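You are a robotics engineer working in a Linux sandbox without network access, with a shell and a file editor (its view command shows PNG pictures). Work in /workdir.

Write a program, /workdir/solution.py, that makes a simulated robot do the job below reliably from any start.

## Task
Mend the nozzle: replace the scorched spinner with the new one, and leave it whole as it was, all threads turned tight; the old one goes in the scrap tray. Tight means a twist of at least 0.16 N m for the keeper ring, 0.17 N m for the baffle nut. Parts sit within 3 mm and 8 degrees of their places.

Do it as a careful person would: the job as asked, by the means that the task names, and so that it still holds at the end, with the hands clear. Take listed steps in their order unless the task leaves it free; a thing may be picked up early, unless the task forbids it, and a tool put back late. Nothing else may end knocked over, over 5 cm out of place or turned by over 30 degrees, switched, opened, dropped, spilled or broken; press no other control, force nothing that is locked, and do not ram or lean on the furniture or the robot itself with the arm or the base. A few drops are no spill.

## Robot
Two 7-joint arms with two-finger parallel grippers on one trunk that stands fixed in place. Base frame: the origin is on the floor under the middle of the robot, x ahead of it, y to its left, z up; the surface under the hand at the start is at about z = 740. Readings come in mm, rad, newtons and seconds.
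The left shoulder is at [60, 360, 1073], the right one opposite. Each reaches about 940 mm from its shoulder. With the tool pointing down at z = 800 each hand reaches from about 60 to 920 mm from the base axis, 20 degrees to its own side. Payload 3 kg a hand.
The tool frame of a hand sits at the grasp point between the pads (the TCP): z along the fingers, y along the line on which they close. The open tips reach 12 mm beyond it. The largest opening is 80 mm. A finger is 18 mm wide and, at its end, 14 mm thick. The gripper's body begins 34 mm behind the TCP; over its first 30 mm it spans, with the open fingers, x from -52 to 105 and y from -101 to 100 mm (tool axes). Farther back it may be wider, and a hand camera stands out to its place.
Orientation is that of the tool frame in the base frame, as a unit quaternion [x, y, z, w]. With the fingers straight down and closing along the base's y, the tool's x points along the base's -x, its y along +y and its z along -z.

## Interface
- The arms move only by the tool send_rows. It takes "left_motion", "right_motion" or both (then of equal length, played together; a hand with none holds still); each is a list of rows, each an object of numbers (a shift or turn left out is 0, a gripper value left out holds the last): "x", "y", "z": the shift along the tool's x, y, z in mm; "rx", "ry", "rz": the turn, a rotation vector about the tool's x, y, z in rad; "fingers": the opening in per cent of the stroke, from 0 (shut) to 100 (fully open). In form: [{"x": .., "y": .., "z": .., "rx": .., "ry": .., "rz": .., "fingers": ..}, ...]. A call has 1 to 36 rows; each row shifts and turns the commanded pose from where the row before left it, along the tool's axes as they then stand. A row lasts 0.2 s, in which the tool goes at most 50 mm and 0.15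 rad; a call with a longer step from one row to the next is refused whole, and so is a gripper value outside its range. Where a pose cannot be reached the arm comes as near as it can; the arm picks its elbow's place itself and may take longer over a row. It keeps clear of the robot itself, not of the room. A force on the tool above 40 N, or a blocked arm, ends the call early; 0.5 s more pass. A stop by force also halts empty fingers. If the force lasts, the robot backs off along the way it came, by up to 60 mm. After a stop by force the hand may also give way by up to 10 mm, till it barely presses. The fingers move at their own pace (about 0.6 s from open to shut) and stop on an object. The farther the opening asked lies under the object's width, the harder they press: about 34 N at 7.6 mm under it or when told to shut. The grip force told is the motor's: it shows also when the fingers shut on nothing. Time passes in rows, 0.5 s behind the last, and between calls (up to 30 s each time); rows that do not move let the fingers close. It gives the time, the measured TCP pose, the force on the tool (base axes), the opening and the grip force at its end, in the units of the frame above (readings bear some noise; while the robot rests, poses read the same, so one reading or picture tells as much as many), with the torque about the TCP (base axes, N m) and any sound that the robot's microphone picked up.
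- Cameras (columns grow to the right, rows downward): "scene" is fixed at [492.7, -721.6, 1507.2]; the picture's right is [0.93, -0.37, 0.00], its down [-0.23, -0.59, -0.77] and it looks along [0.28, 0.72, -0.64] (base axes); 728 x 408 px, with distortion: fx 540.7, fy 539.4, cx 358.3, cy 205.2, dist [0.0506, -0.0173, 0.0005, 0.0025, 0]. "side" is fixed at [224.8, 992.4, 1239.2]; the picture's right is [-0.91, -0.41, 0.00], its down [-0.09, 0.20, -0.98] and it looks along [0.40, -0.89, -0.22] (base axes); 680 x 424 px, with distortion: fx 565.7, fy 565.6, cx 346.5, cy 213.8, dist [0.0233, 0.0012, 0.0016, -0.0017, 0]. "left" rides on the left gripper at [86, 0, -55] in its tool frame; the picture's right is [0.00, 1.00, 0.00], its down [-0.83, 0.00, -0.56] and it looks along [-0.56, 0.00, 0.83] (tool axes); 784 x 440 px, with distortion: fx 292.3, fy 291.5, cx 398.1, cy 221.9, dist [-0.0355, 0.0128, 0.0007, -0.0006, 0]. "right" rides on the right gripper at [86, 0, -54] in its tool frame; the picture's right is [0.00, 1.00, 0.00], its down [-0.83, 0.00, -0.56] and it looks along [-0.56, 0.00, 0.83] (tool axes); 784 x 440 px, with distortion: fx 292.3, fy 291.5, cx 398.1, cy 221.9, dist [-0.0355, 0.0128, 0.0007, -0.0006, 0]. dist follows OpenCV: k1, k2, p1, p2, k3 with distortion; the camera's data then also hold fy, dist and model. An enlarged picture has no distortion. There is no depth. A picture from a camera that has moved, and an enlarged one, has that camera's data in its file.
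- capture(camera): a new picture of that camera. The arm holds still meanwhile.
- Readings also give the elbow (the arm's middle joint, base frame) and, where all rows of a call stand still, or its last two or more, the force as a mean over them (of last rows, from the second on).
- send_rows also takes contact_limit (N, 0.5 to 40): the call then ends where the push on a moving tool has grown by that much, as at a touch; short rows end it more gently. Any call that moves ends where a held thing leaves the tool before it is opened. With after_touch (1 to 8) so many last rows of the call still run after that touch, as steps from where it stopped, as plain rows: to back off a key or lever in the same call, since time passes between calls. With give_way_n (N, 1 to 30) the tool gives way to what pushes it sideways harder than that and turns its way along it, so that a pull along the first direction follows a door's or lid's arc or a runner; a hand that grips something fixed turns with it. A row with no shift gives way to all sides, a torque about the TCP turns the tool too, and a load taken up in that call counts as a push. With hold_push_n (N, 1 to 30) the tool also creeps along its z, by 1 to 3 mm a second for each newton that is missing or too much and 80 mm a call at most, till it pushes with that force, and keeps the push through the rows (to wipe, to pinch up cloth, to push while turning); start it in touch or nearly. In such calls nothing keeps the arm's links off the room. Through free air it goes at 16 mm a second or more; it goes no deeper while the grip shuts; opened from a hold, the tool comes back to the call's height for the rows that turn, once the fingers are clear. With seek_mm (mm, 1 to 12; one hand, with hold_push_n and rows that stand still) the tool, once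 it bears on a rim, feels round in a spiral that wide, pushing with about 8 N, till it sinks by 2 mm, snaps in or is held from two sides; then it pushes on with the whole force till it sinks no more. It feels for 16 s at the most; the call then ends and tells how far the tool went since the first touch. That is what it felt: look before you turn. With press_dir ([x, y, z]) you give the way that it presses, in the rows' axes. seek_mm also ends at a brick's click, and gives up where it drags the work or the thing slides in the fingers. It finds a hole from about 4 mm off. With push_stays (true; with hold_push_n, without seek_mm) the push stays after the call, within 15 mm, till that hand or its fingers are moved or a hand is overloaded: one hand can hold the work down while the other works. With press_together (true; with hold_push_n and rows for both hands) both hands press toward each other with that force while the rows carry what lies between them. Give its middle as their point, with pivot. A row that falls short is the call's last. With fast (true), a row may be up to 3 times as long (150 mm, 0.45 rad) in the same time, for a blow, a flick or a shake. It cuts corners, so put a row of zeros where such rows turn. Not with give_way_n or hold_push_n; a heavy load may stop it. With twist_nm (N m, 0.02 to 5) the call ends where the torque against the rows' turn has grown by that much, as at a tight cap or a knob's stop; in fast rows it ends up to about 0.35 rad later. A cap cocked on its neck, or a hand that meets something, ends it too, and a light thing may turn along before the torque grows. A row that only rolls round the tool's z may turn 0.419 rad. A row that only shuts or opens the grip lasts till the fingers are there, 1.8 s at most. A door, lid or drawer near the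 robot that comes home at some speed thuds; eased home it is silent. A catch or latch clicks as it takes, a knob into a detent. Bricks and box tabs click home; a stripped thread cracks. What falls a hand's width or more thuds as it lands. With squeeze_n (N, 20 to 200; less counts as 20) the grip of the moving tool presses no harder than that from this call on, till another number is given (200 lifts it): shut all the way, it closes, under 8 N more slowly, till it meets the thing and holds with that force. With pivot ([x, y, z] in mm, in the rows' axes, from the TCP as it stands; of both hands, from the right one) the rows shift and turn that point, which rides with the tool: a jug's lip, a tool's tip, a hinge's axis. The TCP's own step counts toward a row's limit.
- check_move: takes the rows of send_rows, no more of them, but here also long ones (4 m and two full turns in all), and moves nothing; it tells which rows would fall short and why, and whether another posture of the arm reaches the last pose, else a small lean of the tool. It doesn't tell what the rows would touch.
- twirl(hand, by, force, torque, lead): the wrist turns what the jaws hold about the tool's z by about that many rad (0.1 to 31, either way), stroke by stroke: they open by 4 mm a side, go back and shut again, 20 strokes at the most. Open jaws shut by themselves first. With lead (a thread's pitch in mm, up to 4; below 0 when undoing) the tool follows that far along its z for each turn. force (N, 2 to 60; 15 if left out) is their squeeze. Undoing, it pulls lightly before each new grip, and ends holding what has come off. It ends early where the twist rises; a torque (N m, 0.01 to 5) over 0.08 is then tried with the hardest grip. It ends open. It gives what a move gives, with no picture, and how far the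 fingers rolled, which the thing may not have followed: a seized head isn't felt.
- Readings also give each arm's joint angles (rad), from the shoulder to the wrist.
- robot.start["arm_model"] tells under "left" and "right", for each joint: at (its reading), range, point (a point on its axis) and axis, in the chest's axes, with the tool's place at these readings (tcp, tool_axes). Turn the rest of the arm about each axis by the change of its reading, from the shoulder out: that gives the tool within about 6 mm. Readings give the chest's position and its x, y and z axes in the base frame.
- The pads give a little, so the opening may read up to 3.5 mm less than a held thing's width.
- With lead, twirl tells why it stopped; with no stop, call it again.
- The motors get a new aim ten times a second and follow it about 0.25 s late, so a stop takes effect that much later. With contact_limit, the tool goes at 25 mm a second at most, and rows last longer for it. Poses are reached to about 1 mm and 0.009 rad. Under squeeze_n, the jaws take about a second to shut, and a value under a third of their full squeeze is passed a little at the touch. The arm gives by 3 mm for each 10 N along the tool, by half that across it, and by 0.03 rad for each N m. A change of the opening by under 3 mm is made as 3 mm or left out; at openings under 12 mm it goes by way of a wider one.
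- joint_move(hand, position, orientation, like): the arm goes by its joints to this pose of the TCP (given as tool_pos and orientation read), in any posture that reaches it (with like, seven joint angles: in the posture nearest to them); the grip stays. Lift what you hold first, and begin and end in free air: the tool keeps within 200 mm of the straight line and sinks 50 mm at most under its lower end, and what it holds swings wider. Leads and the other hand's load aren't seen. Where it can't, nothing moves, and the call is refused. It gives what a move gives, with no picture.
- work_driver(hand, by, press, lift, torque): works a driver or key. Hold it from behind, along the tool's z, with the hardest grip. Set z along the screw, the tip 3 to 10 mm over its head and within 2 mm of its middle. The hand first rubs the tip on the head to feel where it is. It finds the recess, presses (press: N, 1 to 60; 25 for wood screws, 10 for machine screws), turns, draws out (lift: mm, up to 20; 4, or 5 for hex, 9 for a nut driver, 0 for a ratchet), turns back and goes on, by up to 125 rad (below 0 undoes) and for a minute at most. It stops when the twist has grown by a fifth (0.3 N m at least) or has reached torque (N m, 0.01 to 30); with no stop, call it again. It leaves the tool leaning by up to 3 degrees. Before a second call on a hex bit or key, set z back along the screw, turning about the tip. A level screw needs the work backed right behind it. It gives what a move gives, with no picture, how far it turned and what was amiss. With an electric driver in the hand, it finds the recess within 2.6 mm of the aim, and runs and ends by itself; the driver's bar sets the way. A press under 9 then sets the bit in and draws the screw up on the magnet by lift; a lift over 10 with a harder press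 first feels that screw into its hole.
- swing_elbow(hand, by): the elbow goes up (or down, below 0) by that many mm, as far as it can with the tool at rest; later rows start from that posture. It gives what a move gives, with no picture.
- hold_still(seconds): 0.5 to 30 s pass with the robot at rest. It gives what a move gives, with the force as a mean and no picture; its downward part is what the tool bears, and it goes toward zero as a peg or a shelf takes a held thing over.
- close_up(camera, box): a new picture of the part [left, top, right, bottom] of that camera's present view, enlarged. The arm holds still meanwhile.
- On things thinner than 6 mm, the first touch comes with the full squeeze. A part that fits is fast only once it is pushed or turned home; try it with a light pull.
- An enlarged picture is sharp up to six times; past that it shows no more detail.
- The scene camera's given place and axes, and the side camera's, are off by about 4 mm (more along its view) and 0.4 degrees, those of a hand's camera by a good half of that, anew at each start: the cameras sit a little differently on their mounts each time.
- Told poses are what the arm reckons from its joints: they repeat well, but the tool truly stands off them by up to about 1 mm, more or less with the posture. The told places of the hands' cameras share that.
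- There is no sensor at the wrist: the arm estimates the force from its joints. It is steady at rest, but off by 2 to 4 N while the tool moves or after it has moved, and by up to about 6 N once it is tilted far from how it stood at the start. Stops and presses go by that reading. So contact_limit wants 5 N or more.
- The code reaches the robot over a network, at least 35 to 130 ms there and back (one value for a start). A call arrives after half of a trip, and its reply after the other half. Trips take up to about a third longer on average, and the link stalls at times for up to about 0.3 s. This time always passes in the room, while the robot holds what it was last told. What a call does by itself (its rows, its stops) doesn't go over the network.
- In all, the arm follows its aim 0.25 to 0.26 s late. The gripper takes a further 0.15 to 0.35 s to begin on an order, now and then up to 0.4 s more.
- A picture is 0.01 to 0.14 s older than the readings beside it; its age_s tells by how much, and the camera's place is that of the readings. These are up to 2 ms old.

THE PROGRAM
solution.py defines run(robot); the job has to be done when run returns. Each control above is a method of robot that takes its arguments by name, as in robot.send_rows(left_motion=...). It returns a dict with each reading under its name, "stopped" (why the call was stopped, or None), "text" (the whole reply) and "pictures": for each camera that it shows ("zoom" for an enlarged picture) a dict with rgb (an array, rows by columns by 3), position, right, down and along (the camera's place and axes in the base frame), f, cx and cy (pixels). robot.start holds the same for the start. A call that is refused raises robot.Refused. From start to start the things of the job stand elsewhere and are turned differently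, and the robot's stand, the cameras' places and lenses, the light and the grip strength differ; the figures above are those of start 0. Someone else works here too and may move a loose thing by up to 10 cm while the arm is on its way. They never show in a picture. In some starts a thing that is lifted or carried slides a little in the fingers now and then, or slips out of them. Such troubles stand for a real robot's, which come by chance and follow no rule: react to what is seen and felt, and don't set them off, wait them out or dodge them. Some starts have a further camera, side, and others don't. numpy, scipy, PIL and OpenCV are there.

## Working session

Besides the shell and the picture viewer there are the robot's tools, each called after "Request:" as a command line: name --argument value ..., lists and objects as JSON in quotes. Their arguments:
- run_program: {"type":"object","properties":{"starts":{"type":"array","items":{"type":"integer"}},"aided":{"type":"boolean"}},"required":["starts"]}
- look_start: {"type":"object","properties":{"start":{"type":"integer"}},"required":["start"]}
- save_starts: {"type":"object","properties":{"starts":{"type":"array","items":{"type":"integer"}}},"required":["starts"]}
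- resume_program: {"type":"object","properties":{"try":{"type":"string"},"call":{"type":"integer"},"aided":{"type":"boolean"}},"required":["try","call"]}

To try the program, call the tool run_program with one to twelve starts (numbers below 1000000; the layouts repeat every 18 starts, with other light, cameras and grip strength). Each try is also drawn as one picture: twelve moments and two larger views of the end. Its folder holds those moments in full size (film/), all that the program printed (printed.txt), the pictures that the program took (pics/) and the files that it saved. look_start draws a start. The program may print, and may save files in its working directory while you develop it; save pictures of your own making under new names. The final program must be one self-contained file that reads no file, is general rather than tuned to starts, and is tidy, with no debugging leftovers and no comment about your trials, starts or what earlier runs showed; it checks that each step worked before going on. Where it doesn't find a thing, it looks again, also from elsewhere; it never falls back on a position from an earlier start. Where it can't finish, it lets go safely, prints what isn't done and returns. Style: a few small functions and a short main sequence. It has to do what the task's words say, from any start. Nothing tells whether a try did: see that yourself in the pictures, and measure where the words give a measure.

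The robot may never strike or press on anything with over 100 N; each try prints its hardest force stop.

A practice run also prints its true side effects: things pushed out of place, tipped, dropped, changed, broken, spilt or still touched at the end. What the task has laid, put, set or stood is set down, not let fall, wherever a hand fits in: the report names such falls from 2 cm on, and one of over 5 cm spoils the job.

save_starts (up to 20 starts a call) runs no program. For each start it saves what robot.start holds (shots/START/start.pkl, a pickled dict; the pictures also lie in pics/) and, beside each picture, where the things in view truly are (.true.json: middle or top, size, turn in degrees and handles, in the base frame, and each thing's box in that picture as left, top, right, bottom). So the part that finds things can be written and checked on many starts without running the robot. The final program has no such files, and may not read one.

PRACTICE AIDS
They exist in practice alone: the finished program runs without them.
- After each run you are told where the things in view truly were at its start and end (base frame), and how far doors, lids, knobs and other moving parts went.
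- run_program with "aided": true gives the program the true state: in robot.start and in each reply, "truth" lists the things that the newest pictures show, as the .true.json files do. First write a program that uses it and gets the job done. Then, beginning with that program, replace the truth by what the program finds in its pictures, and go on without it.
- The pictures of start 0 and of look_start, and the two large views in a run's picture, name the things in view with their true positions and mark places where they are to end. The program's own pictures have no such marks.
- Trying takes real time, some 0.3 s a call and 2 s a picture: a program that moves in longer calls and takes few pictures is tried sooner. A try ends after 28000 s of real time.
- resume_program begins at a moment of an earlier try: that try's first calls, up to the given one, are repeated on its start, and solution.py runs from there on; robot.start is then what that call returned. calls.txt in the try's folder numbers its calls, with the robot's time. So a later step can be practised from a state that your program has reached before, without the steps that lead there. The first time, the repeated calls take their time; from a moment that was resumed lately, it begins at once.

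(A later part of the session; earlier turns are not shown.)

Request:
run_program --starts '[600,601,602,603,604,605,606,607,608,609,610,611]'

```text
start 600: the program ran to its end; ended at 1032 s after 331 calls; force stops 0; side effects: none; picture: runs/064_start600/film.png
truly, at the start (base frame, mm): spinner middle [547.0, 13.0, 748.0], turned 163.0 degrees; baffle disc middle [760.0, -90.0, 909.0], turned -20.0 degrees; keeper ring middle [760.0, -90.0, 897.0], turned -20.0 degrees; baffle nut middle [760.0, -90.0, 919.0], turned -20.0 degrees; rubber bumper middle [760.0, -90.0, 883.0], turned -20.0 degrees; scrap top [746.0, 65.0, 744.0], turned -100.0 degrees
truly, at the end (base frame, mm): spinner middle [760.0, -90.0, 888.0], turned 129.0 degrees; baffle disc middle [760.0, -90.0, 909.0], turned -20.0 degrees; keeper ring middle [760.0, -90.0, 897.0], turned -19.0 degrees; baffle nut middle [760.0, -90.0, 919.0], turned 143.0 degrees; rubber bumper middle [760.0, -90.0, 883.0], turned -15.0 degrees; scorched spinner middle [746.0, 67.0, 752.0], turned -37.0 degrees; scrap top [747.0, 65.0, 744.0], turned -100.0 degrees

start 601: the program ran to its end; ended at 1130 s after 345 calls; force stops 0; side effects: none; picture: runs/064_start601/film.png
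truly, at the start (base frame, mm): spinner middle [694.0, -162.0, 748.0], turned 35.0 degrees; baffle disc middle [760.0, -90.0, 909.0], turned -20.0 degrees; baffle nut middle [760.0, -90.0, 919.0], turned -20.0 degrees; rubber bumper middle [760.0, -90.0, 883.0], turned -20.0 degrees; scrap top [596.0, 116.0, 744.0], turned 18.0 degrees; scrap tray middle [596.0, 116.0, 755.0], turned 18.0 degrees
truly, at the end (base frame, mm): spinner middle [760.0, -89.0, 888.0], turned 27.0 degrees; baffle disc middle [760.0, -89.0, 909.0], turned -20.0 degrees; keeper ring middle [760.0, -90.0, 897.0], turned -81.0 degrees; baffle nut middle [760.0, -90.0, 919.0], turned 143.0 degrees; rubber bumper middle [760.0, -90.0, 883.0], turned -23.0 degrees; scorched spinner middle [598.0, 118.0, 752.0], turned 57.0 degrees; scrap top [596.0, 117.0, 744.0], turned 18.0 degrees

start 602: the program ran to its end; ended at 1080 s after 339 calls; force stops 0; side effects: none; picture: runs/064_start602/film.png
truly, at the start (base frame, mm): spinner middle [473.0, 128.0, 748.0], turned 109.0 degrees; baffle disc middle [660.0, 10.0, 909.0], turned -20.0 degrees; keeper ring middle [660.0, 10.0, 897.0], turned -20.0 degrees; baffle nut middle [660.0, 10.0, 919.0], turned -20.0 degrees; rubber bumper middle [660.0, 10.0, 883.0], turned -20.0 degrees; scrap top [717.0, 167.0, 744.0], turned -170.0 degrees
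truly, at the end (base frame, mm): spinner middle [660.0, 10.0, 888.0], turned 58.0 degrees; baffle disc middle [660.0, 11.0, 909.0], turned -20.0 degrees; keeper ring middle [660.0, 10.0, 897.0], turned 3.0 degrees; baffle nut middle [660.0, 10.0, 919.0], turned 140.0 degrees; rubber bumper middle [660.0, 10.0, 883.0], turned -22.0 degrees; scorched spinner middle [721.0, 164.0, 752.0], turned -46.0 degrees; scrap top [717.0, 167.0, 744.0], turned -170.0 degrees

start 603: the program ran to its end; ended at 1324 s after 455 calls; force stops 0; side effects: none; picture: runs/064_start603/film.png
truly, at the start (base frame, mm): spinner middle [567.0, -103.0, 748.0], turned 20.0 degrees; baffle disc middle [660.0, -190.0, 909.0], turned -20.0 degrees; keeper ring middle [660.0, -190.0, 897.0], turned -20.0 degrees; baffle nut middle [660.0, -190.0, 919.0], turned -20.0 degrees; rubber bumper middle [660.0, -190.0, 883.0], turned -20.0 degrees; scrap top [814.0, 48.0, 744.0], turned -63.0 degrees
truly, at the end (base frame, mm): spinner middle [660.0, -190.0, 888.0], turned 11.0 degrees; baffle disc middle [660.0, -190.0, 909.0], turned 15.0 degrees; keeper ring middle [660.0, -190.0, 897.0], turned -85.0 degrees; baffle nut middle [660.0, -190.0, 919.0], turned 143.0 degrees; rubber bumper middle [660.0, -190.0, 883.0], turned -13.0 degrees; scorched spinner middle [817.0, 40.0, 752.0], turned 53.0 degrees; scrap top [814.0, 48.0, 744.0], turned -63.0 degrees
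take off the keeper ring: it slipped out of the fingers
scrap the scorched spinner: it slipped out of the fingers
put on the baffle disc: it slipped out of the fingers

start 604: the program ran to its end; ended at 1133 s after 387 calls; force stops 0; side effects: none; picture: runs/064_start604/film.png
truly, at the start (base frame, mm): spinner middle [548.0, -133.0, 748.0], turned -115.0 degrees; baffle disc middle [660.0, -140.0, 909.0], turned -20.0 degrees; keeper ring middle [660.0, -140.0, 897.0], turned -20.0 degrees; baffle nut middle [660.0, -140.0, 919.0], turned -20.0 degrees; rubber bumper middle [660.0, -140.0, 883.0], turned -20.0 degrees; scrap top [707.0, 92.0, 744.0], turned -107.0 degrees; scrap tray middle [707.0, 92.0, 755.0], turned -107.0 degrees
truly, at the end (base frame, mm): spinner middle [660.0, -141.0, 888.0], turned 59.0 degrees; baffle disc middle [659.0, -140.0, 909.0], turned -20.0 degrees; keeper ring middle [660.0, -140.0, 897.0], turned 165.0 degrees; baffle nut middle [660.0, -140.0, 919.0], turned 143.0 degrees; rubber bumper middle [660.0, -140.0, 883.0], turned -11.0 degrees; scorched spinner middle [709.0, 94.0, 752.0], turned 178.0 degrees; scrap top [707.0, 92.0, 744.0], turned -107.0 degrees
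take off the rubber bumper: it slipped out of the fingers

start 605: the program ran to its end; ended at 1098 s after 363 calls; force stops 0; side effects: none; picture: runs/064_start605/film.png
truly, at the start (base frame, mm): spinner middle [774.0, -219.0, 748.0], turned -48.0 degrees; baffle disc middle [760.0, -90.0, 909.0], turned -20.0 degrees; keeper ring middle [760.0, -90.0, 897.0], turned -20.0 degrees; baffle nut middle [760.0, -90.0, 919.0], turned -20.0 degrees; rubber bumper middle [760.0, -90.0, 883.0], turned -20.0 degrees; scrap top [752.0, 150.0, 744.0], turned -57.0 degrees; scrap tray middle [752.0, 150.0, 755.0], turned -57.0 degrees
truly, at the end (base frame, mm): spinner middle [760.0, -90.0, 888.0], turned -143.0 degrees; baffle disc middle [760.0, -90.0, 909.0], turned -10.0 degrees; keeper ring middle [760.0, -90.0, 897.0], turned 163.0 degrees; baffle nut middle [760.0, -90.0, 919.0], turned 144.0 degrees; rubber bumper middle [760.0, -90.0, 883.0], turned -17.0 degrees; scorched spinner middle [759.0, 146.0, 752.0], turned 57.0 degrees; scrap top [752.0, 150.0, 744.0], turned -57.0 degrees

start 606: the program ran to its end; ended at 1190 s after 352 calls; force stops 0; side effects: none; picture: runs/064_start606/film.png
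truly, at the start (base frame, mm): spinner middle [517.0, 83.0, 748.0], turned 5.0 degrees; baffle disc middle [660.0, -40.0, 909.0], turned -20.0 degrees; keeper ring middle [660.0, -40.0, 897.0], turned -20.0 degrees; baffle nut middle [660.0, -40.0, 919.0], turned -20.0 degrees; rubber bumper middle [660.0, -40.0, 883.0], turned -20.0 degrees; scorched spinner middle [660.0, -40.0, 888.0], turned -20.0 degrees; scrap top [728.0, 221.0, 744.0], turned -76.0 degrees; scrap tray middle [728.0, 221.0, 755.0], turned -76.0 degrees
truly, at the end (base frame, mm): spinner middle [660.0, -41.0, 888.0], turned -40.0 degrees; baffle disc middle [660.0, -40.0, 909.0], turned -20.0 degrees; keeper ring middle [660.0, -40.0, 897.0], turned 159.0 degrees; baffle nut middle [660.0, -40.0, 919.0], turned 142.0 degrees; rubber bumper middle [660.0, -40.0, 883.0], turned -11.0 degrees; scorched spinner middle [734.0, 216.0, 752.0], turned 58.0 degrees; scrap top [728.0, 221.0, 744.0], turned -76.0 degrees

start 607: the program ran to its end; ended at 1273 s after 421 calls; force stops 0; side effects: none; picture: runs/064_start607/film.png
truly, at the start (base frame, mm): spinner middle [571.0, 131.0, 748.0], turned 45.0 degrees; baffle disc middle [660.0, -90.0, 909.0], turned -20.0 degrees; keeper ring middle [660.0, -90.0, 897.0], turned -20.0 degrees; baffle nut middle [660.0, -90.0, 919.0], turned -20.0 degrees; rubber bumper middle [660.0, -90.0, 883.0], turned -20.0 degrees; scrap top [718.0, 156.0, 744.0], turned -110.0 degrees; scrap tray middle [718.0, 156.0, 755.0], turned -110.0 degrees
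truly, at the end (base frame, mm): spinner middle [661.0, -90.0, 888.0], turned 2.0 degrees; baffle disc middle [659.0, -90.0, 909.0], turned -20.0 degrees; keeper ring middle [660.0, -90.0, 897.0], turned -34.0 degrees; baffle nut middle [660.0, -90.0, 919.0], turned 136.0 degrees; rubber bumper middle [660.0, -90.0, 883.0], turned 21.0 degrees; scorched spinner middle [723.0, 156.0, 752.0], turned 40.0 degrees; scrap top [718.0, 156.0, 744.0], turned -110.0 degrees

start 608: the program ran to its end; ended at 1160 s after 367 calls; force stops 0; side effects: none; picture: runs/064_start608/film.png
truly, at the start (base frame, mm): spinner middle [626.0, 7.0, 748.0], turned -69.0 degrees; baffle disc middle [710.0, -90.0, 909.0], turned -20.0 degrees; keeper ring middle [710.0, -90.0, 897.0], turned -20.0 degrees; baffle nut middle [710.0, -90.0, 919.0], turned -20.0 degrees; rubber bumper middle [710.0, -90.0, 883.0], turned -20.0 degrees; scrap top [762.0, 192.0, 744.0], turned -58.0 degrees
truly, at the end (base frame, mm): spinner middle [710.0, -90.0, 888.0], turned -69.0 degrees; baffle disc middle [710.0, -89.0, 909.0], turned -21.0 degrees; keeper ring middle [710.0, -90.0, 897.0], turned -13.0 degrees; baffle nut middle [710.0, -90.0, 919.0], turned 165.0 degrees; rubber bumper middle [710.0, -90.0, 883.0], turned -12.0 degrees; scorched spinner middle [763.0, 189.0, 752.0], turned 49.0 degrees; scrap top [762.0, 192.0, 744.0], turned -58.0 degrees
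put on the baffle nut: the fingers closed to 0.0 mm, not on the part

start 609: the program ran to its end; ended at 1070 s after 316 calls; force stops 0; side effects: none; picture: runs/064_start609/film.png
truly, at the start (base frame, mm): spinner middle [451.0, -130.0, 748.0], turned 122.0 degrees; baffle disc middle [660.0, -190.0, 909.0], turned -20.0 degrees; keeper ring middle [660.0, -190.0, 897.0], turned -20.0 degrees; baffle nut middle [660.0, -190.0, 919.0], turned -20.0 degrees; rubber bumper middle [660.0, -190.0, 883.0], turned -20.0 degrees; scrap top [739.0, 68.0, 744.0], turned -70.0 degrees; scrap tray middle [739.0, 68.0, 755.0], turned -70.0 degrees; leaflet middle [857.0, -301.0, 873.0], turned -97.0 degrees
truly, at the end (base frame, mm): spinner middle [660.0, -190.0, 888.0], turned 79.0 degrees; baffle disc middle [660.0, -190.0, 909.0], turned -20.0 degrees; keeper ring middle [660.0, -190.0, 897.0], turned 91.0 degrees; baffle nut middle [660.0, -190.0, 919.0], turned 146.0 degrees; rubber bumper middle [660.0, -190.0, 883.0], turned -17.0 degrees; scorched spinner middle [741.0, 69.0, 752.0], turned 32.0 degrees; scrap top [740.0, 68.0, 744.0], turned -70.0 degrees

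start 610: the program ran to its end; ended at 1149 s after 365 calls; force stops 0; side effects: none; picture: runs/064_start610/film.png
truly, at the start (base frame, mm): spinner middle [629.0, -176.0, 748.0], turned -114.0 degrees; baffle disc middle [710.0, -90.0, 909.0], turned -20.0 degrees; keeper ring middle [710.0, -90.0, 897.0], turned -20.0 degrees; baffle nut middle [710.0, -90.0, 919.0], turned -20.0 degrees; rubber bumper middle [710.0, -90.0, 883.0], turned -20.0 degrees; scrap top [719.0, 81.0, 744.0], turned 103.0 degrees
truly, at the end (base frame, mm): spinner middle [710.0, -89.0, 888.0], turned -132.0 degrees; baffle disc middle [710.0, -89.0, 909.0], turned -38.0 degrees; keeper ring middle [710.0, -90.0, 897.0], turned 161.0 degrees; baffle nut middle [710.0, -90.0, 919.0], turned 143.0 degrees; rubber bumper middle [710.0, -90.0, 883.0], turned -15.0 degrees; scorched spinner middle [720.0, 83.0, 752.0], turned -156.0 degrees; scrap top [719.0, 81.0, 744.0], turned 103.0 degrees

start 611: the program ran to its end; ended at 1155 s after 362 calls; force stops 0; side effects: none; picture: runs/064_start611/film.png
truly, at the start (base frame, mm): spinner middle [697.0, 81.0, 748.0], turned -50.0 degrees; baffle disc middle [760.0, -40.0, 909.0], turned -20.0 degrees; keeper ring middle [760.0, -40.0, 897.0], turned -20.0 degrees; baffle nut middle [760.0, -40.0, 919.0], turned -20.0 degrees; rubber bumper middle [760.0, -40.0, 883.0], turned -20.0 degrees; scrap top [804.0, 217.0, 744.0], turned -56.0 degrees
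truly, at the end (base frame, mm): spinner middle [760.0, -40.0, 888.0], turned -127.0 degrees; baffle disc middle [760.0, -40.0, 909.0], turned -20.0 degrees; keeper ring middle [760.0, -40.0, 897.0], turned 161.0 degrees; baffle nut middle [760.0, -40.0, 919.0], turned 142.0 degrees; rubber bumper middle [760.0, -40.0, 883.0], turned -30.0 degrees; scorched spinner middle [812.0, 223.0, 752.0], turned 79.0 degrees; scrap top [804.0, 217.0, 744.0], turned -56.0 degrees
```

Request:
run_program --starts '[612,613,614,615,616,617,618,619,620,621,622,623]'

```text
start 612: the program ran to its end; ended at 1073 s after 328 calls; force stops 0; side effects: none; picture: runs/065_start612/film.png
truly, at the start (base frame, mm): spinner middle [686.0, -49.0, 748.0], turned -42.0 degrees; baffle disc middle [760.0, -190.0, 909.0], turned -20.0 degrees; keeper ring middle [760.0, -190.0, 897.0], turned -20.0 degrees; baffle nut middle [760.0, -190.0, 919.0], turned -20.0 degrees; rubber bumper middle [760.0, -190.0, 883.0], turned -20.0 degrees; scrap top [828.0, -35.0, 744.0], turned 116.0 degrees
truly, at the end (base frame, mm): spinner middle [760.0, -190.0, 888.0], turned -43.0 degrees; baffle disc middle [761.0, -190.0, 909.0], turned -20.0 degrees; keeper ring middle [760.0, -190.0, 897.0], turned -16.0 degrees; baffle nut middle [760.0, -190.0, 919.0], turned 142.0 degrees; rubber bumper middle [760.0, -190.0, 883.0], turned -18.0 degrees; scorched spinner middle [826.0, -34.0, 752.0], turned -11.0 degrees; scrap top [828.0, -35.0, 744.0], turned 116.0 degrees

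start 613: the program ran to its end; ended at 1065 s after 331 calls; force stops 0; side effects: none; picture: runs/065_start613/film.png
truly, at the start (base frame, mm): spinner middle [618.0, -154.0, 748.0], turned 56.0 degrees; baffle disc middle [660.0, -40.0, 909.0], turned -20.0 degrees; keeper ring middle [660.0, -40.0, 897.0], turned -20.0 degrees; baffle nut middle [660.0, -40.0, 919.0], turned -20.0 degrees; rubber bumper middle [660.0, -40.0, 883.0], turned -20.0 degrees; scrap top [549.0, 99.0, 744.0], turned -51.0 degrees; scrap tray middle [549.0, 99.0, 755.0], turned -51.0 degrees
truly, at the end (base frame, mm): spinner middle [659.0, -40.0, 888.0], turned 135.0 degrees; baffle disc middle [660.0, -40.0, 909.0], turned -20.0 degrees; keeper ring middle [660.0, -40.0, 897.0], turned 160.0 degrees; baffle nut middle [660.0, -40.0, 919.0], turned 144.0 degrees; rubber bumper middle [660.0, -40.0, 883.0], turned -20.0 degrees; scorched spinner middle [552.0, 102.0, 752.0], turned 49.0 degrees; scrap top [549.0, 99.0, 744.0], turned -51.0 degrees

start 614: the program ran to its end; ended at 1103 s after 356 calls; force stops 0; side effects: none; picture: runs/065_start614/film.png
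truly, at the start (base frame, mm): spinner middle [653.0, -28.0, 748.0], turned -59.0 degrees; baffle disc middle [660.0, -140.0, 909.0], turned -20.0 degrees; keeper ring middle [660.0, -140.0, 897.0], turned -20.0 degrees; baffle nut middle [660.0, -140.0, 919.0], turned -20.0 degrees; rubber bumper middle [660.0, -140.0, 883.0], turned -20.0 degrees; scrap top [788.0, 103.0, 744.0], turned -65.0 degrees
truly, at the end (base frame, mm): spinner middle [660.0, -140.0, 888.0], turned 172.0 degrees; baffle disc middle [660.0, -139.0, 909.0], turned -20.0 degrees; keeper ring middle [660.0, -140.0, 897.0], turned 166.0 degrees; baffle nut middle [660.0, -140.0, 919.0], turned 144.0 degrees; rubber bumper middle [660.0, -140.0, 883.0], turned -17.0 degrees; scorched spinner middle [793.0, 94.0, 752.0], turned -90.0 degrees; scrap top [789.0, 102.0, 744.0], turned -65.0 degrees

start 615: the program ran to its end; ended at 1071 s after 346 calls; force stops 0; side effects: none; picture: runs/065_start615/film.png
truly, at the start (base frame, mm): spinner middle [651.0, 12.0, 748.0], turned 10.0 degrees; baffle disc middle [760.0, -140.0, 909.0], turned -20.0 degrees; keeper ring middle [760.0, -140.0, 897.0], turned -20.0 degrees; baffle nut middle [760.0, -140.0, 919.0], turned -20.0 degrees; rubber bumper middle [760.0, -140.0, 883.0], turned -20.0 degrees; scrap top [802.0, 82.0, 744.0], turned 155.0 degrees; scrap tray middle [802.0, 82.0, 755.0], turned 155.0 degrees
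truly, at the end (base frame, mm): spinner middle [760.0, -140.0, 888.0], turned -24.0 degrees; baffle disc middle [760.0, -139.0, 909.0], turned -19.0 degrees; keeper ring middle [760.0, -140.0, 897.0], turned 160.0 degrees; baffle nut middle [760.0, -140.0, 919.0], turned 144.0 degrees; rubber bumper middle [760.0, -140.0, 883.0], turned -12.0 degrees; scorched spinner middle [804.0, 76.0, 752.0], turned 74.0 degrees; scrap top [802.0, 81.0, 744.0], turned 155.0 degrees

start 616: the program ran to its end; ended at 1248 s after 347 calls; force stops 0; side effects: none; picture: runs/065_start616/film.png
truly, at the start (base frame, mm): spinner middle [712.0, -22.0, 748.0], turned -114.0 degrees; baffle disc middle [660.0, -140.0, 909.0], turned -20.0 degrees; keeper ring middle [660.0, -140.0, 897.0], turned -20.0 degrees; baffle nut middle [660.0, -140.0, 919.0], turned -20.0 degrees; rubber bumper middle [660.0, -140.0, 883.0], turned -20.0 degrees; scrap top [721.0, 114.0, 744.0], turned -103.0 degrees; scrap tray middle [721.0, 114.0, 755.0], turned -103.0 degrees
truly, at the end (base frame, mm): spinner middle [660.0, -140.0, 888.0], turned 101.0 degrees; baffle disc middle [660.0, -140.0, 909.0], turned -20.0 degrees; keeper ring middle [660.0, -140.0, 897.0], turned 53.0 degrees; baffle nut middle [660.0, -140.0, 919.0], turned 144.0 degrees; rubber bumper middle [660.0, -140.0, 883.0], turned -28.0 degrees; scorched spinner middle [724.0, 117.0, 752.0], turned 6.0 degrees; scrap top [721.0, 114.0, 744.0], turned -103.0 degrees

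start 617: the program ran to its end; ended at 1142 s after 363 calls; force stops 0; side effects: none; picture: runs/065_start617/film.png
truly, at the start (base frame, mm): spinner middle [743.0, -38.0, 748.0], turned -11.0 degrees; baffle disc middle [710.0, -140.0, 909.0], turned -20.0 degrees; keeper ring middle [710.0, -140.0, 897.0], turned -20.0 degrees; baffle nut middle [710.0, -140.0, 919.0], turned -20.0 degrees; rubber bumper middle [710.0, -140.0, 883.0], turned -20.0 degrees; scrap top [575.0, 9.0, 744.0], turned 135.0 degrees; scrap tray middle [575.0, 9.0, 755.0], turned 135.0 degrees
truly, at the end (base frame, mm): spinner middle [710.0, -139.0, 888.0], turned -115.0 degrees; baffle disc middle [710.0, -140.0, 909.0], turned -20.0 degrees; keeper ring middle [710.0, -140.0, 897.0], turned 151.0 degrees; baffle nut middle [710.0, -140.0, 919.0], turned 176.0 degrees; rubber bumper middle [710.0, -140.0, 883.0], turned -22.0 degrees; scorched spinner middle [578.0, 10.0, 752.0], turned 58.0 degrees; scrap top [575.0, 9.0, 744.0], turned 135.0 degrees
put on the baffle nut: the fingers closed to 0.0 mm, not on the part

start 618: the program ran to its end; ended at 1172 s after 335 calls; force stops 0; side effects: none; picture: runs/065_start618/film.png
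truly, at the start (base frame, mm): spinner middle [547.0, 13.0, 748.0], turned 163.0 degrees; baffle disc middle [760.0, -90.0, 909.0], turned -20.0 degrees; keeper ring middle [760.0, -90.0, 897.0], turned -20.0 degrees; baffle nut middle [760.0, -90.0, 919.0], turned -20.0 degrees; rubber bumper middle [760.0, -90.0, 883.0], turned -20.0 degrees; scrap top [746.0, 65.0, 744.0], turned -100.0 degrees
truly, at the end (base frame, mm): spinner middle [760.0, -90.0, 888.0], turned 129.0 degrees; baffle disc middle [760.0, -90.0, 909.0], turned -20.0 degrees; keeper ring middle [760.0, -90.0, 897.0], turned -1.0 degrees; baffle nut middle [760.0, -90.0, 919.0], turned 144.0 degrees; rubber bumper middle [760.0, -90.0, 883.0], turned -18.0 degrees; scorched spinner middle [749.0, 66.0, 752.0], turned 14.0 degrees; scrap top [746.0, 65.0, 744.0], turned -100.0 degrees

start 619: the program ran to its end; ended at 1064 s after 343 calls; force stops 0; side effects: none; picture: runs/065_start619/film.png
truly, at the start (base frame, mm): spinner middle [694.0, -162.0, 748.0], turned 35.0 degrees; baffle disc middle [760.0, -90.0, 909.0], turned -20.0 degrees; keeper ring middle [760.0, -90.0, 897.0], turned -20.0 degrees; baffle nut middle [760.0, -90.0, 919.0], turned -20.0 degrees; rubber bumper middle [760.0, -90.0, 883.0], turned -20.0 degrees; scrap top [596.0, 117.0, 744.0], turned 18.0 degrees; scrap tray middle [596.0, 117.0, 755.0], turned 18.0 degrees
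truly, at the end (base frame, mm): spinner middle [760.0, -90.0, 888.0], turned 27.0 degrees; baffle disc middle [760.0, -90.0, 909.0], turned -20.0 degrees; keeper ring middle [760.0, -90.0, 897.0], turned -20.0 degrees; baffle nut middle [760.0, -90.0, 919.0], turned 140.0 degrees; rubber bumper middle [760.0, -90.0, 883.0], turned -15.0 degrees; scorched spinner middle [599.0, 122.0, 752.0], turned 57.0 degrees; scrap top [596.0, 117.0, 744.0], turned 18.0 degrees
take off the rubber bumper: it slipped out of the fingers

start 620: the program ran to its end; ended at 1154 s after 334 calls; force stops 0; side effects: none; picture: runs/065_start620/film.png
truly, at the start (base frame, mm): spinner middle [473.0, 128.0, 748.0], turned 109.0 degrees; baffle disc middle [660.0, 10.0, 909.0], turned -20.0 degrees; keeper ring middle [660.0, 10.0, 897.0], turned -20.0 degrees; baffle nut middle [660.0, 10.0, 919.0], turned -20.0 degrees; rubber bumper middle [660.0, 10.0, 883.0], turned -20.0 degrees; scorched spinner middle [660.0, 10.0, 888.0], turned -20.0 degrees; scrap top [717.0, 167.0, 744.0], turned -170.0 degrees; scrap tray middle [717.0, 167.0, 755.0], turned -170.0 degrees
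truly, at the end (base frame, mm): spinner middle [660.0, 10.0, 888.0], turned 59.0 degrees; baffle disc middle [660.0, 11.0, 909.0], turned -20.0 degrees; keeper ring middle [660.0, 10.0, 897.0], turned 146.0 degrees; baffle nut middle [660.0, 10.0, 919.0], turned 140.0 degrees; rubber bumper middle [660.0, 10.0, 883.0], turned -23.0 degrees; scorched spinner middle [724.0, 166.0, 752.0], turned 23.0 degrees; scrap top [717.0, 167.0, 744.0], turned -170.0 degrees

start 621: the program ran to its end; ended at 1174 s after 340 calls; force stops 0; side effects: none; picture: runs/065_start621/film.png
truly, at the start (base frame, mm): spinner middle [567.0, -103.0, 748.0], turned 20.0 degrees; baffle disc middle [660.0, -190.0, 909.0], turned -20.0 degrees; keeper ring middle [660.0, -190.0, 897.0], turned -20.0 degrees; baffle nut middle [660.0, -190.0, 919.0], turned -20.0 degrees; rubber bumper middle [660.0, -190.0, 883.0], turned -20.0 degrees; scrap top [814.0, 48.0, 744.0], turned -63.0 degrees; scrap tray middle [814.0, 48.0, 755.0], turned -63.0 degrees
truly, at the end (base frame, mm): spinner middle [660.0, -190.0, 888.0], turned 11.0 degrees; baffle disc middle [659.0, -190.0, 909.0], turned -20.0 degrees; keeper ring middle [660.0, -190.0, 897.0], turned -34.0 degrees; baffle nut middle [660.0, -190.0, 919.0], turned 143.0 degrees; rubber bumper middle [660.0, -190.0, 883.0], turned -19.0 degrees; scorched spinner middle [817.0, 47.0, 752.0], turned 48.0 degrees; scrap top [815.0, 48.0, 744.0], turned -63.0 degrees

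start 622: the program ran to its end; ended at 218 s after 238 calls; force stops 0; side effects: none; picture: runs/065_start622/film.png
truly, at the start (base frame, mm): spinner middle [548.0, -133.0, 748.0], turned -115.0 degrees; baffle disc middle [660.0, -140.0, 909.0], turned -20.0 degrees; keeper ring middle [660.0, -140.0, 897.0], turned -20.0 degrees; baffle nut middle [660.0, -140.0, 919.0], turned -20.0 degrees; rubber bumper middle [660.0, -140.0, 883.0], turned -20.0 degrees; scrap top [707.0, 92.0, 744.0], turned -107.0 degrees; scrap tray middle [707.0, 92.0, 755.0], turned -107.0 degrees
truly, at the end (base frame, mm): spinner middle [548.0, -133.0, 748.0], turned -115.0 degrees; baffle disc middle [660.0, -140.0, 909.0], turned -20.0 degrees; keeper ring middle [660.0, -140.0, 897.0], turned -20.0 degrees; baffle nut middle [660.0, -140.0, 919.0], turned -20.0 degrees; rubber bumper middle [660.0, -140.0, 883.0], turned -20.0 degrees; scrap top [707.0, 92.0, 744.0], turned -107.0 degrees
find the nozzle: the nozzle is nowhere to be seen
find the nozzle: the nozzle is nowhere to be seen
find the nozzle: the nozzle is nowhere to be seen
find the nozzle: the nozzle is nowhere to be seen
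find the nozzle: the nozzle is nowhere to be seen
find the nozzle: the nozzle is nowhere to be seen
find the nozzle: the nozzle is nowhere to be seen
find the nozzle: the nozzle is nowhere to be seen
find the nozzle: the nozzle is nowhere to be seen
Not done: find the nozzle
Not done: find the new spinner
Not done: take off the rubber bumper
Not done: take off the baffle nut
Not done: take off the baffle disc
Not done: take off the keeper ring
Not done: scrap the scorched spinner
Not done: put on the new spinner
Not done: put on the keeper ring
Not done: put on the baffle disc
Not done: put on the baffle nut
Not done: put on the rubber bumper

start 623: the program ran to its end; ended at 1140 s after 375 calls; force stops 0; side effects: none; picture: runs/065_start623/film.png
truly, at the start (base frame, mm): spinner middle [774.0, -218.0, 748.0], turned -48.0 degrees; baffle disc middle [760.0, -90.0, 909.0], turned -20.0 degrees; keeper ring middle [760.0, -90.0, 897.0], turned -20.0 degrees; baffle nut middle [760.0, -90.0, 919.0], turned -20.0 degrees; rubber bumper middle [760.0, -90.0, 883.0], turned -20.0 degrees; scrap top [752.0, 150.0, 744.0], turned -57.0 degrees; scrap tray middle [752.0, 150.0, 755.0], turned -57.0 degrees
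truly, at the end (base frame, mm): spinner middle [760.0, -90.0, 888.0], turned -64.0 degrees; baffle disc middle [760.0, -90.0, 909.0], turned -20.0 degrees; keeper ring middle [760.0, -90.0, 897.0], turned 160.0 degrees; baffle nut middle [760.0, -90.0, 919.0], turned 144.0 degrees; rubber bumper middle [760.0, -90.0, 883.0], turned -16.0 degrees; scorched spinner middle [758.0, 154.0, 752.0], turned 66.0 degrees; scrap top [752.0, 150.0, 744.0], turned -57.0 degrees
```

View /workdir/runs/064_start603/film.png

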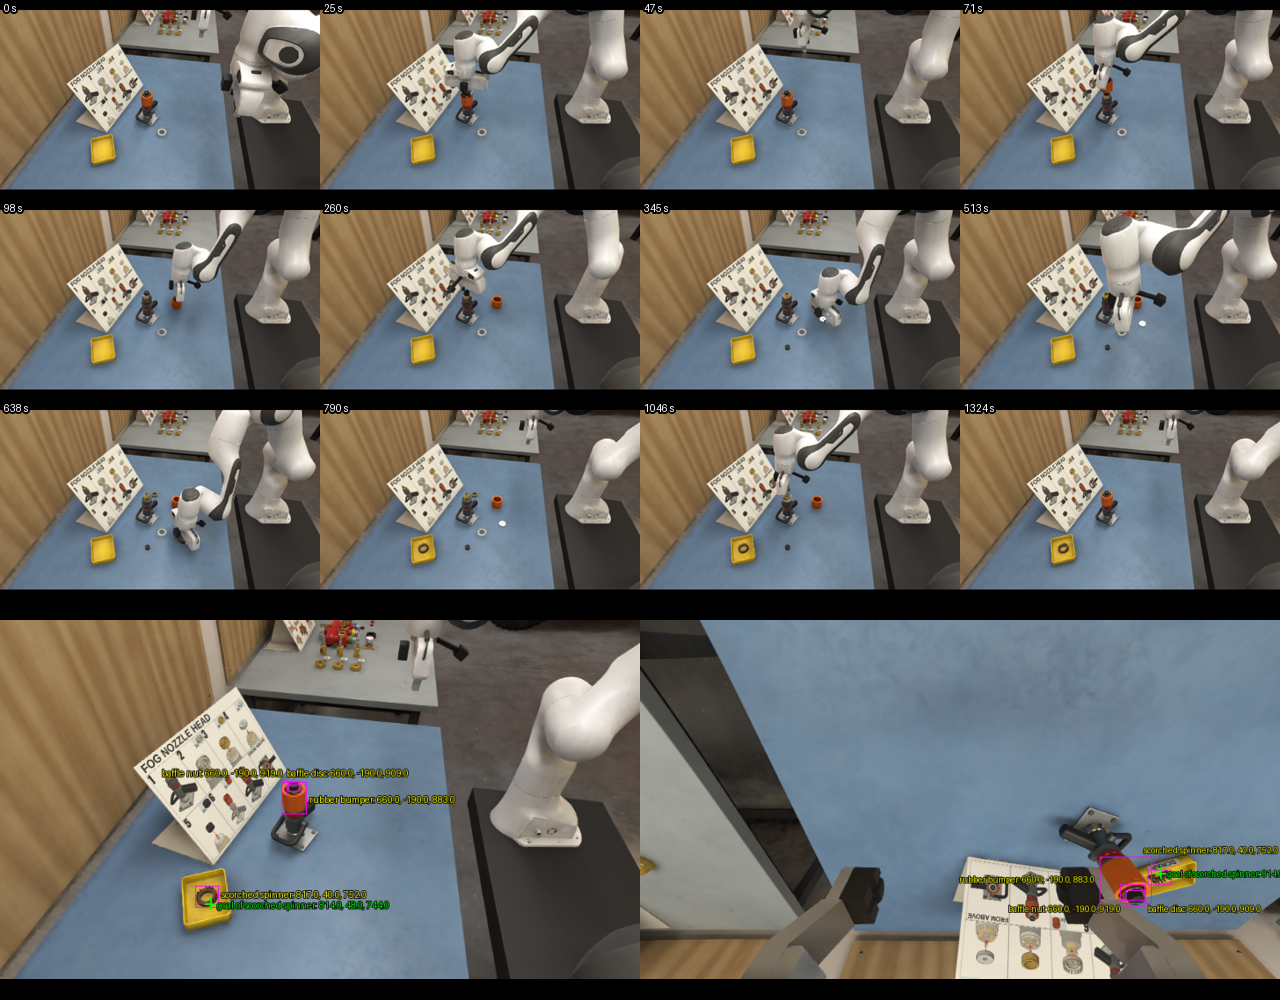

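```bash
cd /workdir && ls runs | tail -30 && ls runs/065_start622 runs/065_start622/pics && cat runs/065_start622/printed.txt && cmp main.py solution.py && wc -l main.py
```

```text
062_start526
062_start527
062_start528
062_start529
062_start530
063_start525
064_start600
064_start601
064_start602
064_start603
064_start604
064_start605
064_start606
064_start607
064_start608
064_start609
064_start610
064_start611
065_start612
065_start613
065_start614
065_start615
065_start616
065_start617
065_start618
065_start619
065_start620
065_start621
065_start622
065_start623
runs/065_start622:
calls.txt
film
film.png
pics
printed.txt
solution.py

runs/065_start622/pics:
000_left.json
000_left.png
000_right.json
000_right.png
000_scene.json
000_scene.png
000_side.json
000_side.png
003_right.json
003_right.png
004_zoom.json
004_zoom.png
006_zoom.json
006_zoom.png
007_zoom.json
007_zoom.png
009_right.json
009_right.png
010_zoom.json
010_zoom.png
011_zoom.json
011_zoom.png
012_zoom.json
012_zoom.png
015_right.json
015_right.png
016_zoom.json
016_zoom.png
017_zoom.json
017_zoom.png
018_zoom.json
018_zoom.png
020_right.json
020_right.png
021_zoom.json
021_zoom.png
022_zoom.json
022_zoom.png
023_zoom.json
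023_zoom.png
026_right.json
026_right.png
027_zoom.json
027_zoom.png
028_zoom.json
028_zoom.png
029_zoom.json
029_zoom.png
035_right.json
035_right.png
036_zoom.json
036_zoom.png
037_zoom.json
037_zoom.png
040_right.json
040_right.png
041_zoom.json
041_zoom.png
042_zoom.json
042_zoom.png
043_zoom.json
043_zoom.png
045_right.json
045_right.png
046_zoom.json
046_zoom.png
048_zoom.json
048_zoom.png
049_zoom.json
049_zoom.png
051_right.json
051_right.png
052_zoom.json
052_zoom.png
053_zoom.json
053_zoom.png
054_zoom.json
054_zoom.png
057_right.json
057_right.png
058_zoom.json
058_zoom.png
059_zoom.json
059_zoom.png
060_zoom.json
060_zoom.png
066_right.json
066_right.png
067_zoom.json
067_zoom.png
068_zoom.json
068_zoom.png
071_right.json
071_right.png
072_zoom.json
072_zoom.png
073_zoom.json
073_zoom.png
074_zoom.json
074_zoom.png
076_right.json
076_right.png
078_zoom.json
078_zoom.png
079_zoom.json
079_zoom.png
080_zoom.json
080_zoom.png
082_right.json
082_right.png
083_zoom.json
083_zoom.png
084_zoom.json
084_zoom.png
085_zoom.json
085_zoom.png
088_right.json
088_right.png
089_zoom.json
089_zoom.png
090_zoom.json
090_zoom.png
096_right.json
096_right.png
097_zoom.json
097_zoom.png
098_zoom.json
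098_zoom.png
101_right.json
101_right.png
102_zoom.json
102_zoom.png
103_zoom.json
103_zoom.png
104_zoom.json
104_zoom.png
106_right.json
106_right.png
108_zoom.json
108_zoom.png
109_zoom.json
109_zoom.png
110_zoom.json
110_zoom.png
112_right.json
112_right.png
113_zoom.json
113_zoom.png
114_zoom.json
114_zoom.png
115_zoom.json
115_zoom.png
118_right.json
118_right.png
119_zoom.json
119_zoom.png
120_zoom.json
120_zoom.png
126_right.json
126_right.png
127_zoom.json
127_zoom.png
128_zoom.json
128_zoom.png
131_right.json
131_right.png
132_zoom.json
132_zoom.png
133_zoom.json
133_zoom.png
134_zoom.json
134_zoom.png
136_right.json
136_right.png
137_zoom.json
137_zoom.png
139_zoom.json
139_zoom.png
140_zoom.json
140_zoom.png
142_right.json
142_right.png
143_zoom.json
143_zoom.png
144_zoom.json
144_zoom.png
145_zoom.json
145_zoom.png
148_right.json
148_right.png
149_zoom.json
149_zoom.png
150_zoom.json
150_zoom.png
156_right.json
156_right.png
157_zoom.json
157_zoom.png
158_zoom.json
158_zoom.png
160_right.json
160_right.png
161_zoom.json
161_zoom.png
162_zoom.json
162_zoom.png
163_zoom.json
163_zoom.png
166_right.json
166_right.png
167_zoom.json
167_zoom.png
168_zoom.json
168_zoom.png
169_zoom.json
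169_zoom.png
171_right.json
171_right.png
172_zoom.json
172_zoom.png
174_zoom.json
174_zoom.png
175_zoom.json
175_zoom.png
177_right.json
177_right.png
178_zoom.json
178_zoom.png
179_zoom.json
179_zoom.png
185_right.json
185_right.png
186_zoom.json
186_zoom.png
187_zoom.json
187_zoom.png
189_right.json
189_right.png
190_zoom.json
190_zoom.png
192_zoom.json
192_zoom.png
193_zoom.json
193_zoom.png
195_right.json
195_right.png
196_zoom.json
196_zoom.png
197_zoom.json
197_zoom.png
198_zoom.json
198_zoom.png
200_right.json
200_right.png
201_zoom.json
201_zoom.png
202_zoom.json
202_zoom.png
203_zoom.json
203_zoom.png
206_right.json
206_right.png
207_zoom.json
207_zoom.png
208_zoom.json
208_zoom.png
214_right.json
214_right.png
215_zoom.json
215_zoom.png
216_zoom.json
216_zoom.png
218_right.json
218_right.png
219_zoom.json
219_zoom.png
220_zoom.json
220_zoom.png
221_zoom.json
221_zoom.png
223_right.json
223_right.png
224_zoom.json
224_zoom.png
225_zoom.json
225_zoom.png
227_zoom.json
227_zoom.png
229_right.json
229_right.png
230_zoom.json
230_zoom.png
231_zoom.json
231_zoom.png
232_zoom.json
232_zoom.png
234_right.json
234_right.png
235_zoom.json
235_zoom.png
236_zoom.json
236_zoom.png
242_right.json
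242_right.png
243_zoom.json
243_zoom.png
244_zoom.json
244_zoom.png
246_right.json
246_right.png
247_zoom.json
247_zoom.png
248_zoom.json
248_zoom.png
249_zoom.json
249_zoom.png
252_right.json
252_right.png
253_zoom.json
253_zoom.png
254_zoom.json
254_zoom.png
255_zoom.json
255_zoom.png
257_right.json
257_right.png
258_zoom.json
258_zoom.png
259_zoom.json
259_zoom.png
260_zoom.json
260_zoom.png
262_right.json
262_right.png
263_zoom.json
263_zoom.png
264_zoom.json
264_zoom.png
find the nozzle: the nozzle is nowhere to be seen
find the nozzle: the nozzle is nowhere to be seen
find the nozzle: the nozzle is nowhere to be seen
find the nozzle: the nozzle is nowhere to be seen
find the nozzle: the nozzle is nowhere to be seen
find the nozzle: the nozzle is nowhere to be seen
find the nozzle: the nozzle is nowhere to be seen
find the nozzle: the nozzle is nowhere to be seen
find the nozzle: the nozzle is nowhere to be seen
Not done: find the nozzle
Not done: find the new spinner
Not done: take off the rubber bumper
Not done: take off the baffle nut
Not done: take off the baffle disc
Not done: take off the keeper ring
Not done: scrap the scorched spinner
Not done: put on the new spinner
Not done: put on the keeper ring
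Not done: put on the baffle disc
Not done: put on the baffle nut
Not done: put on the rubber bumper
1079 main.py
```

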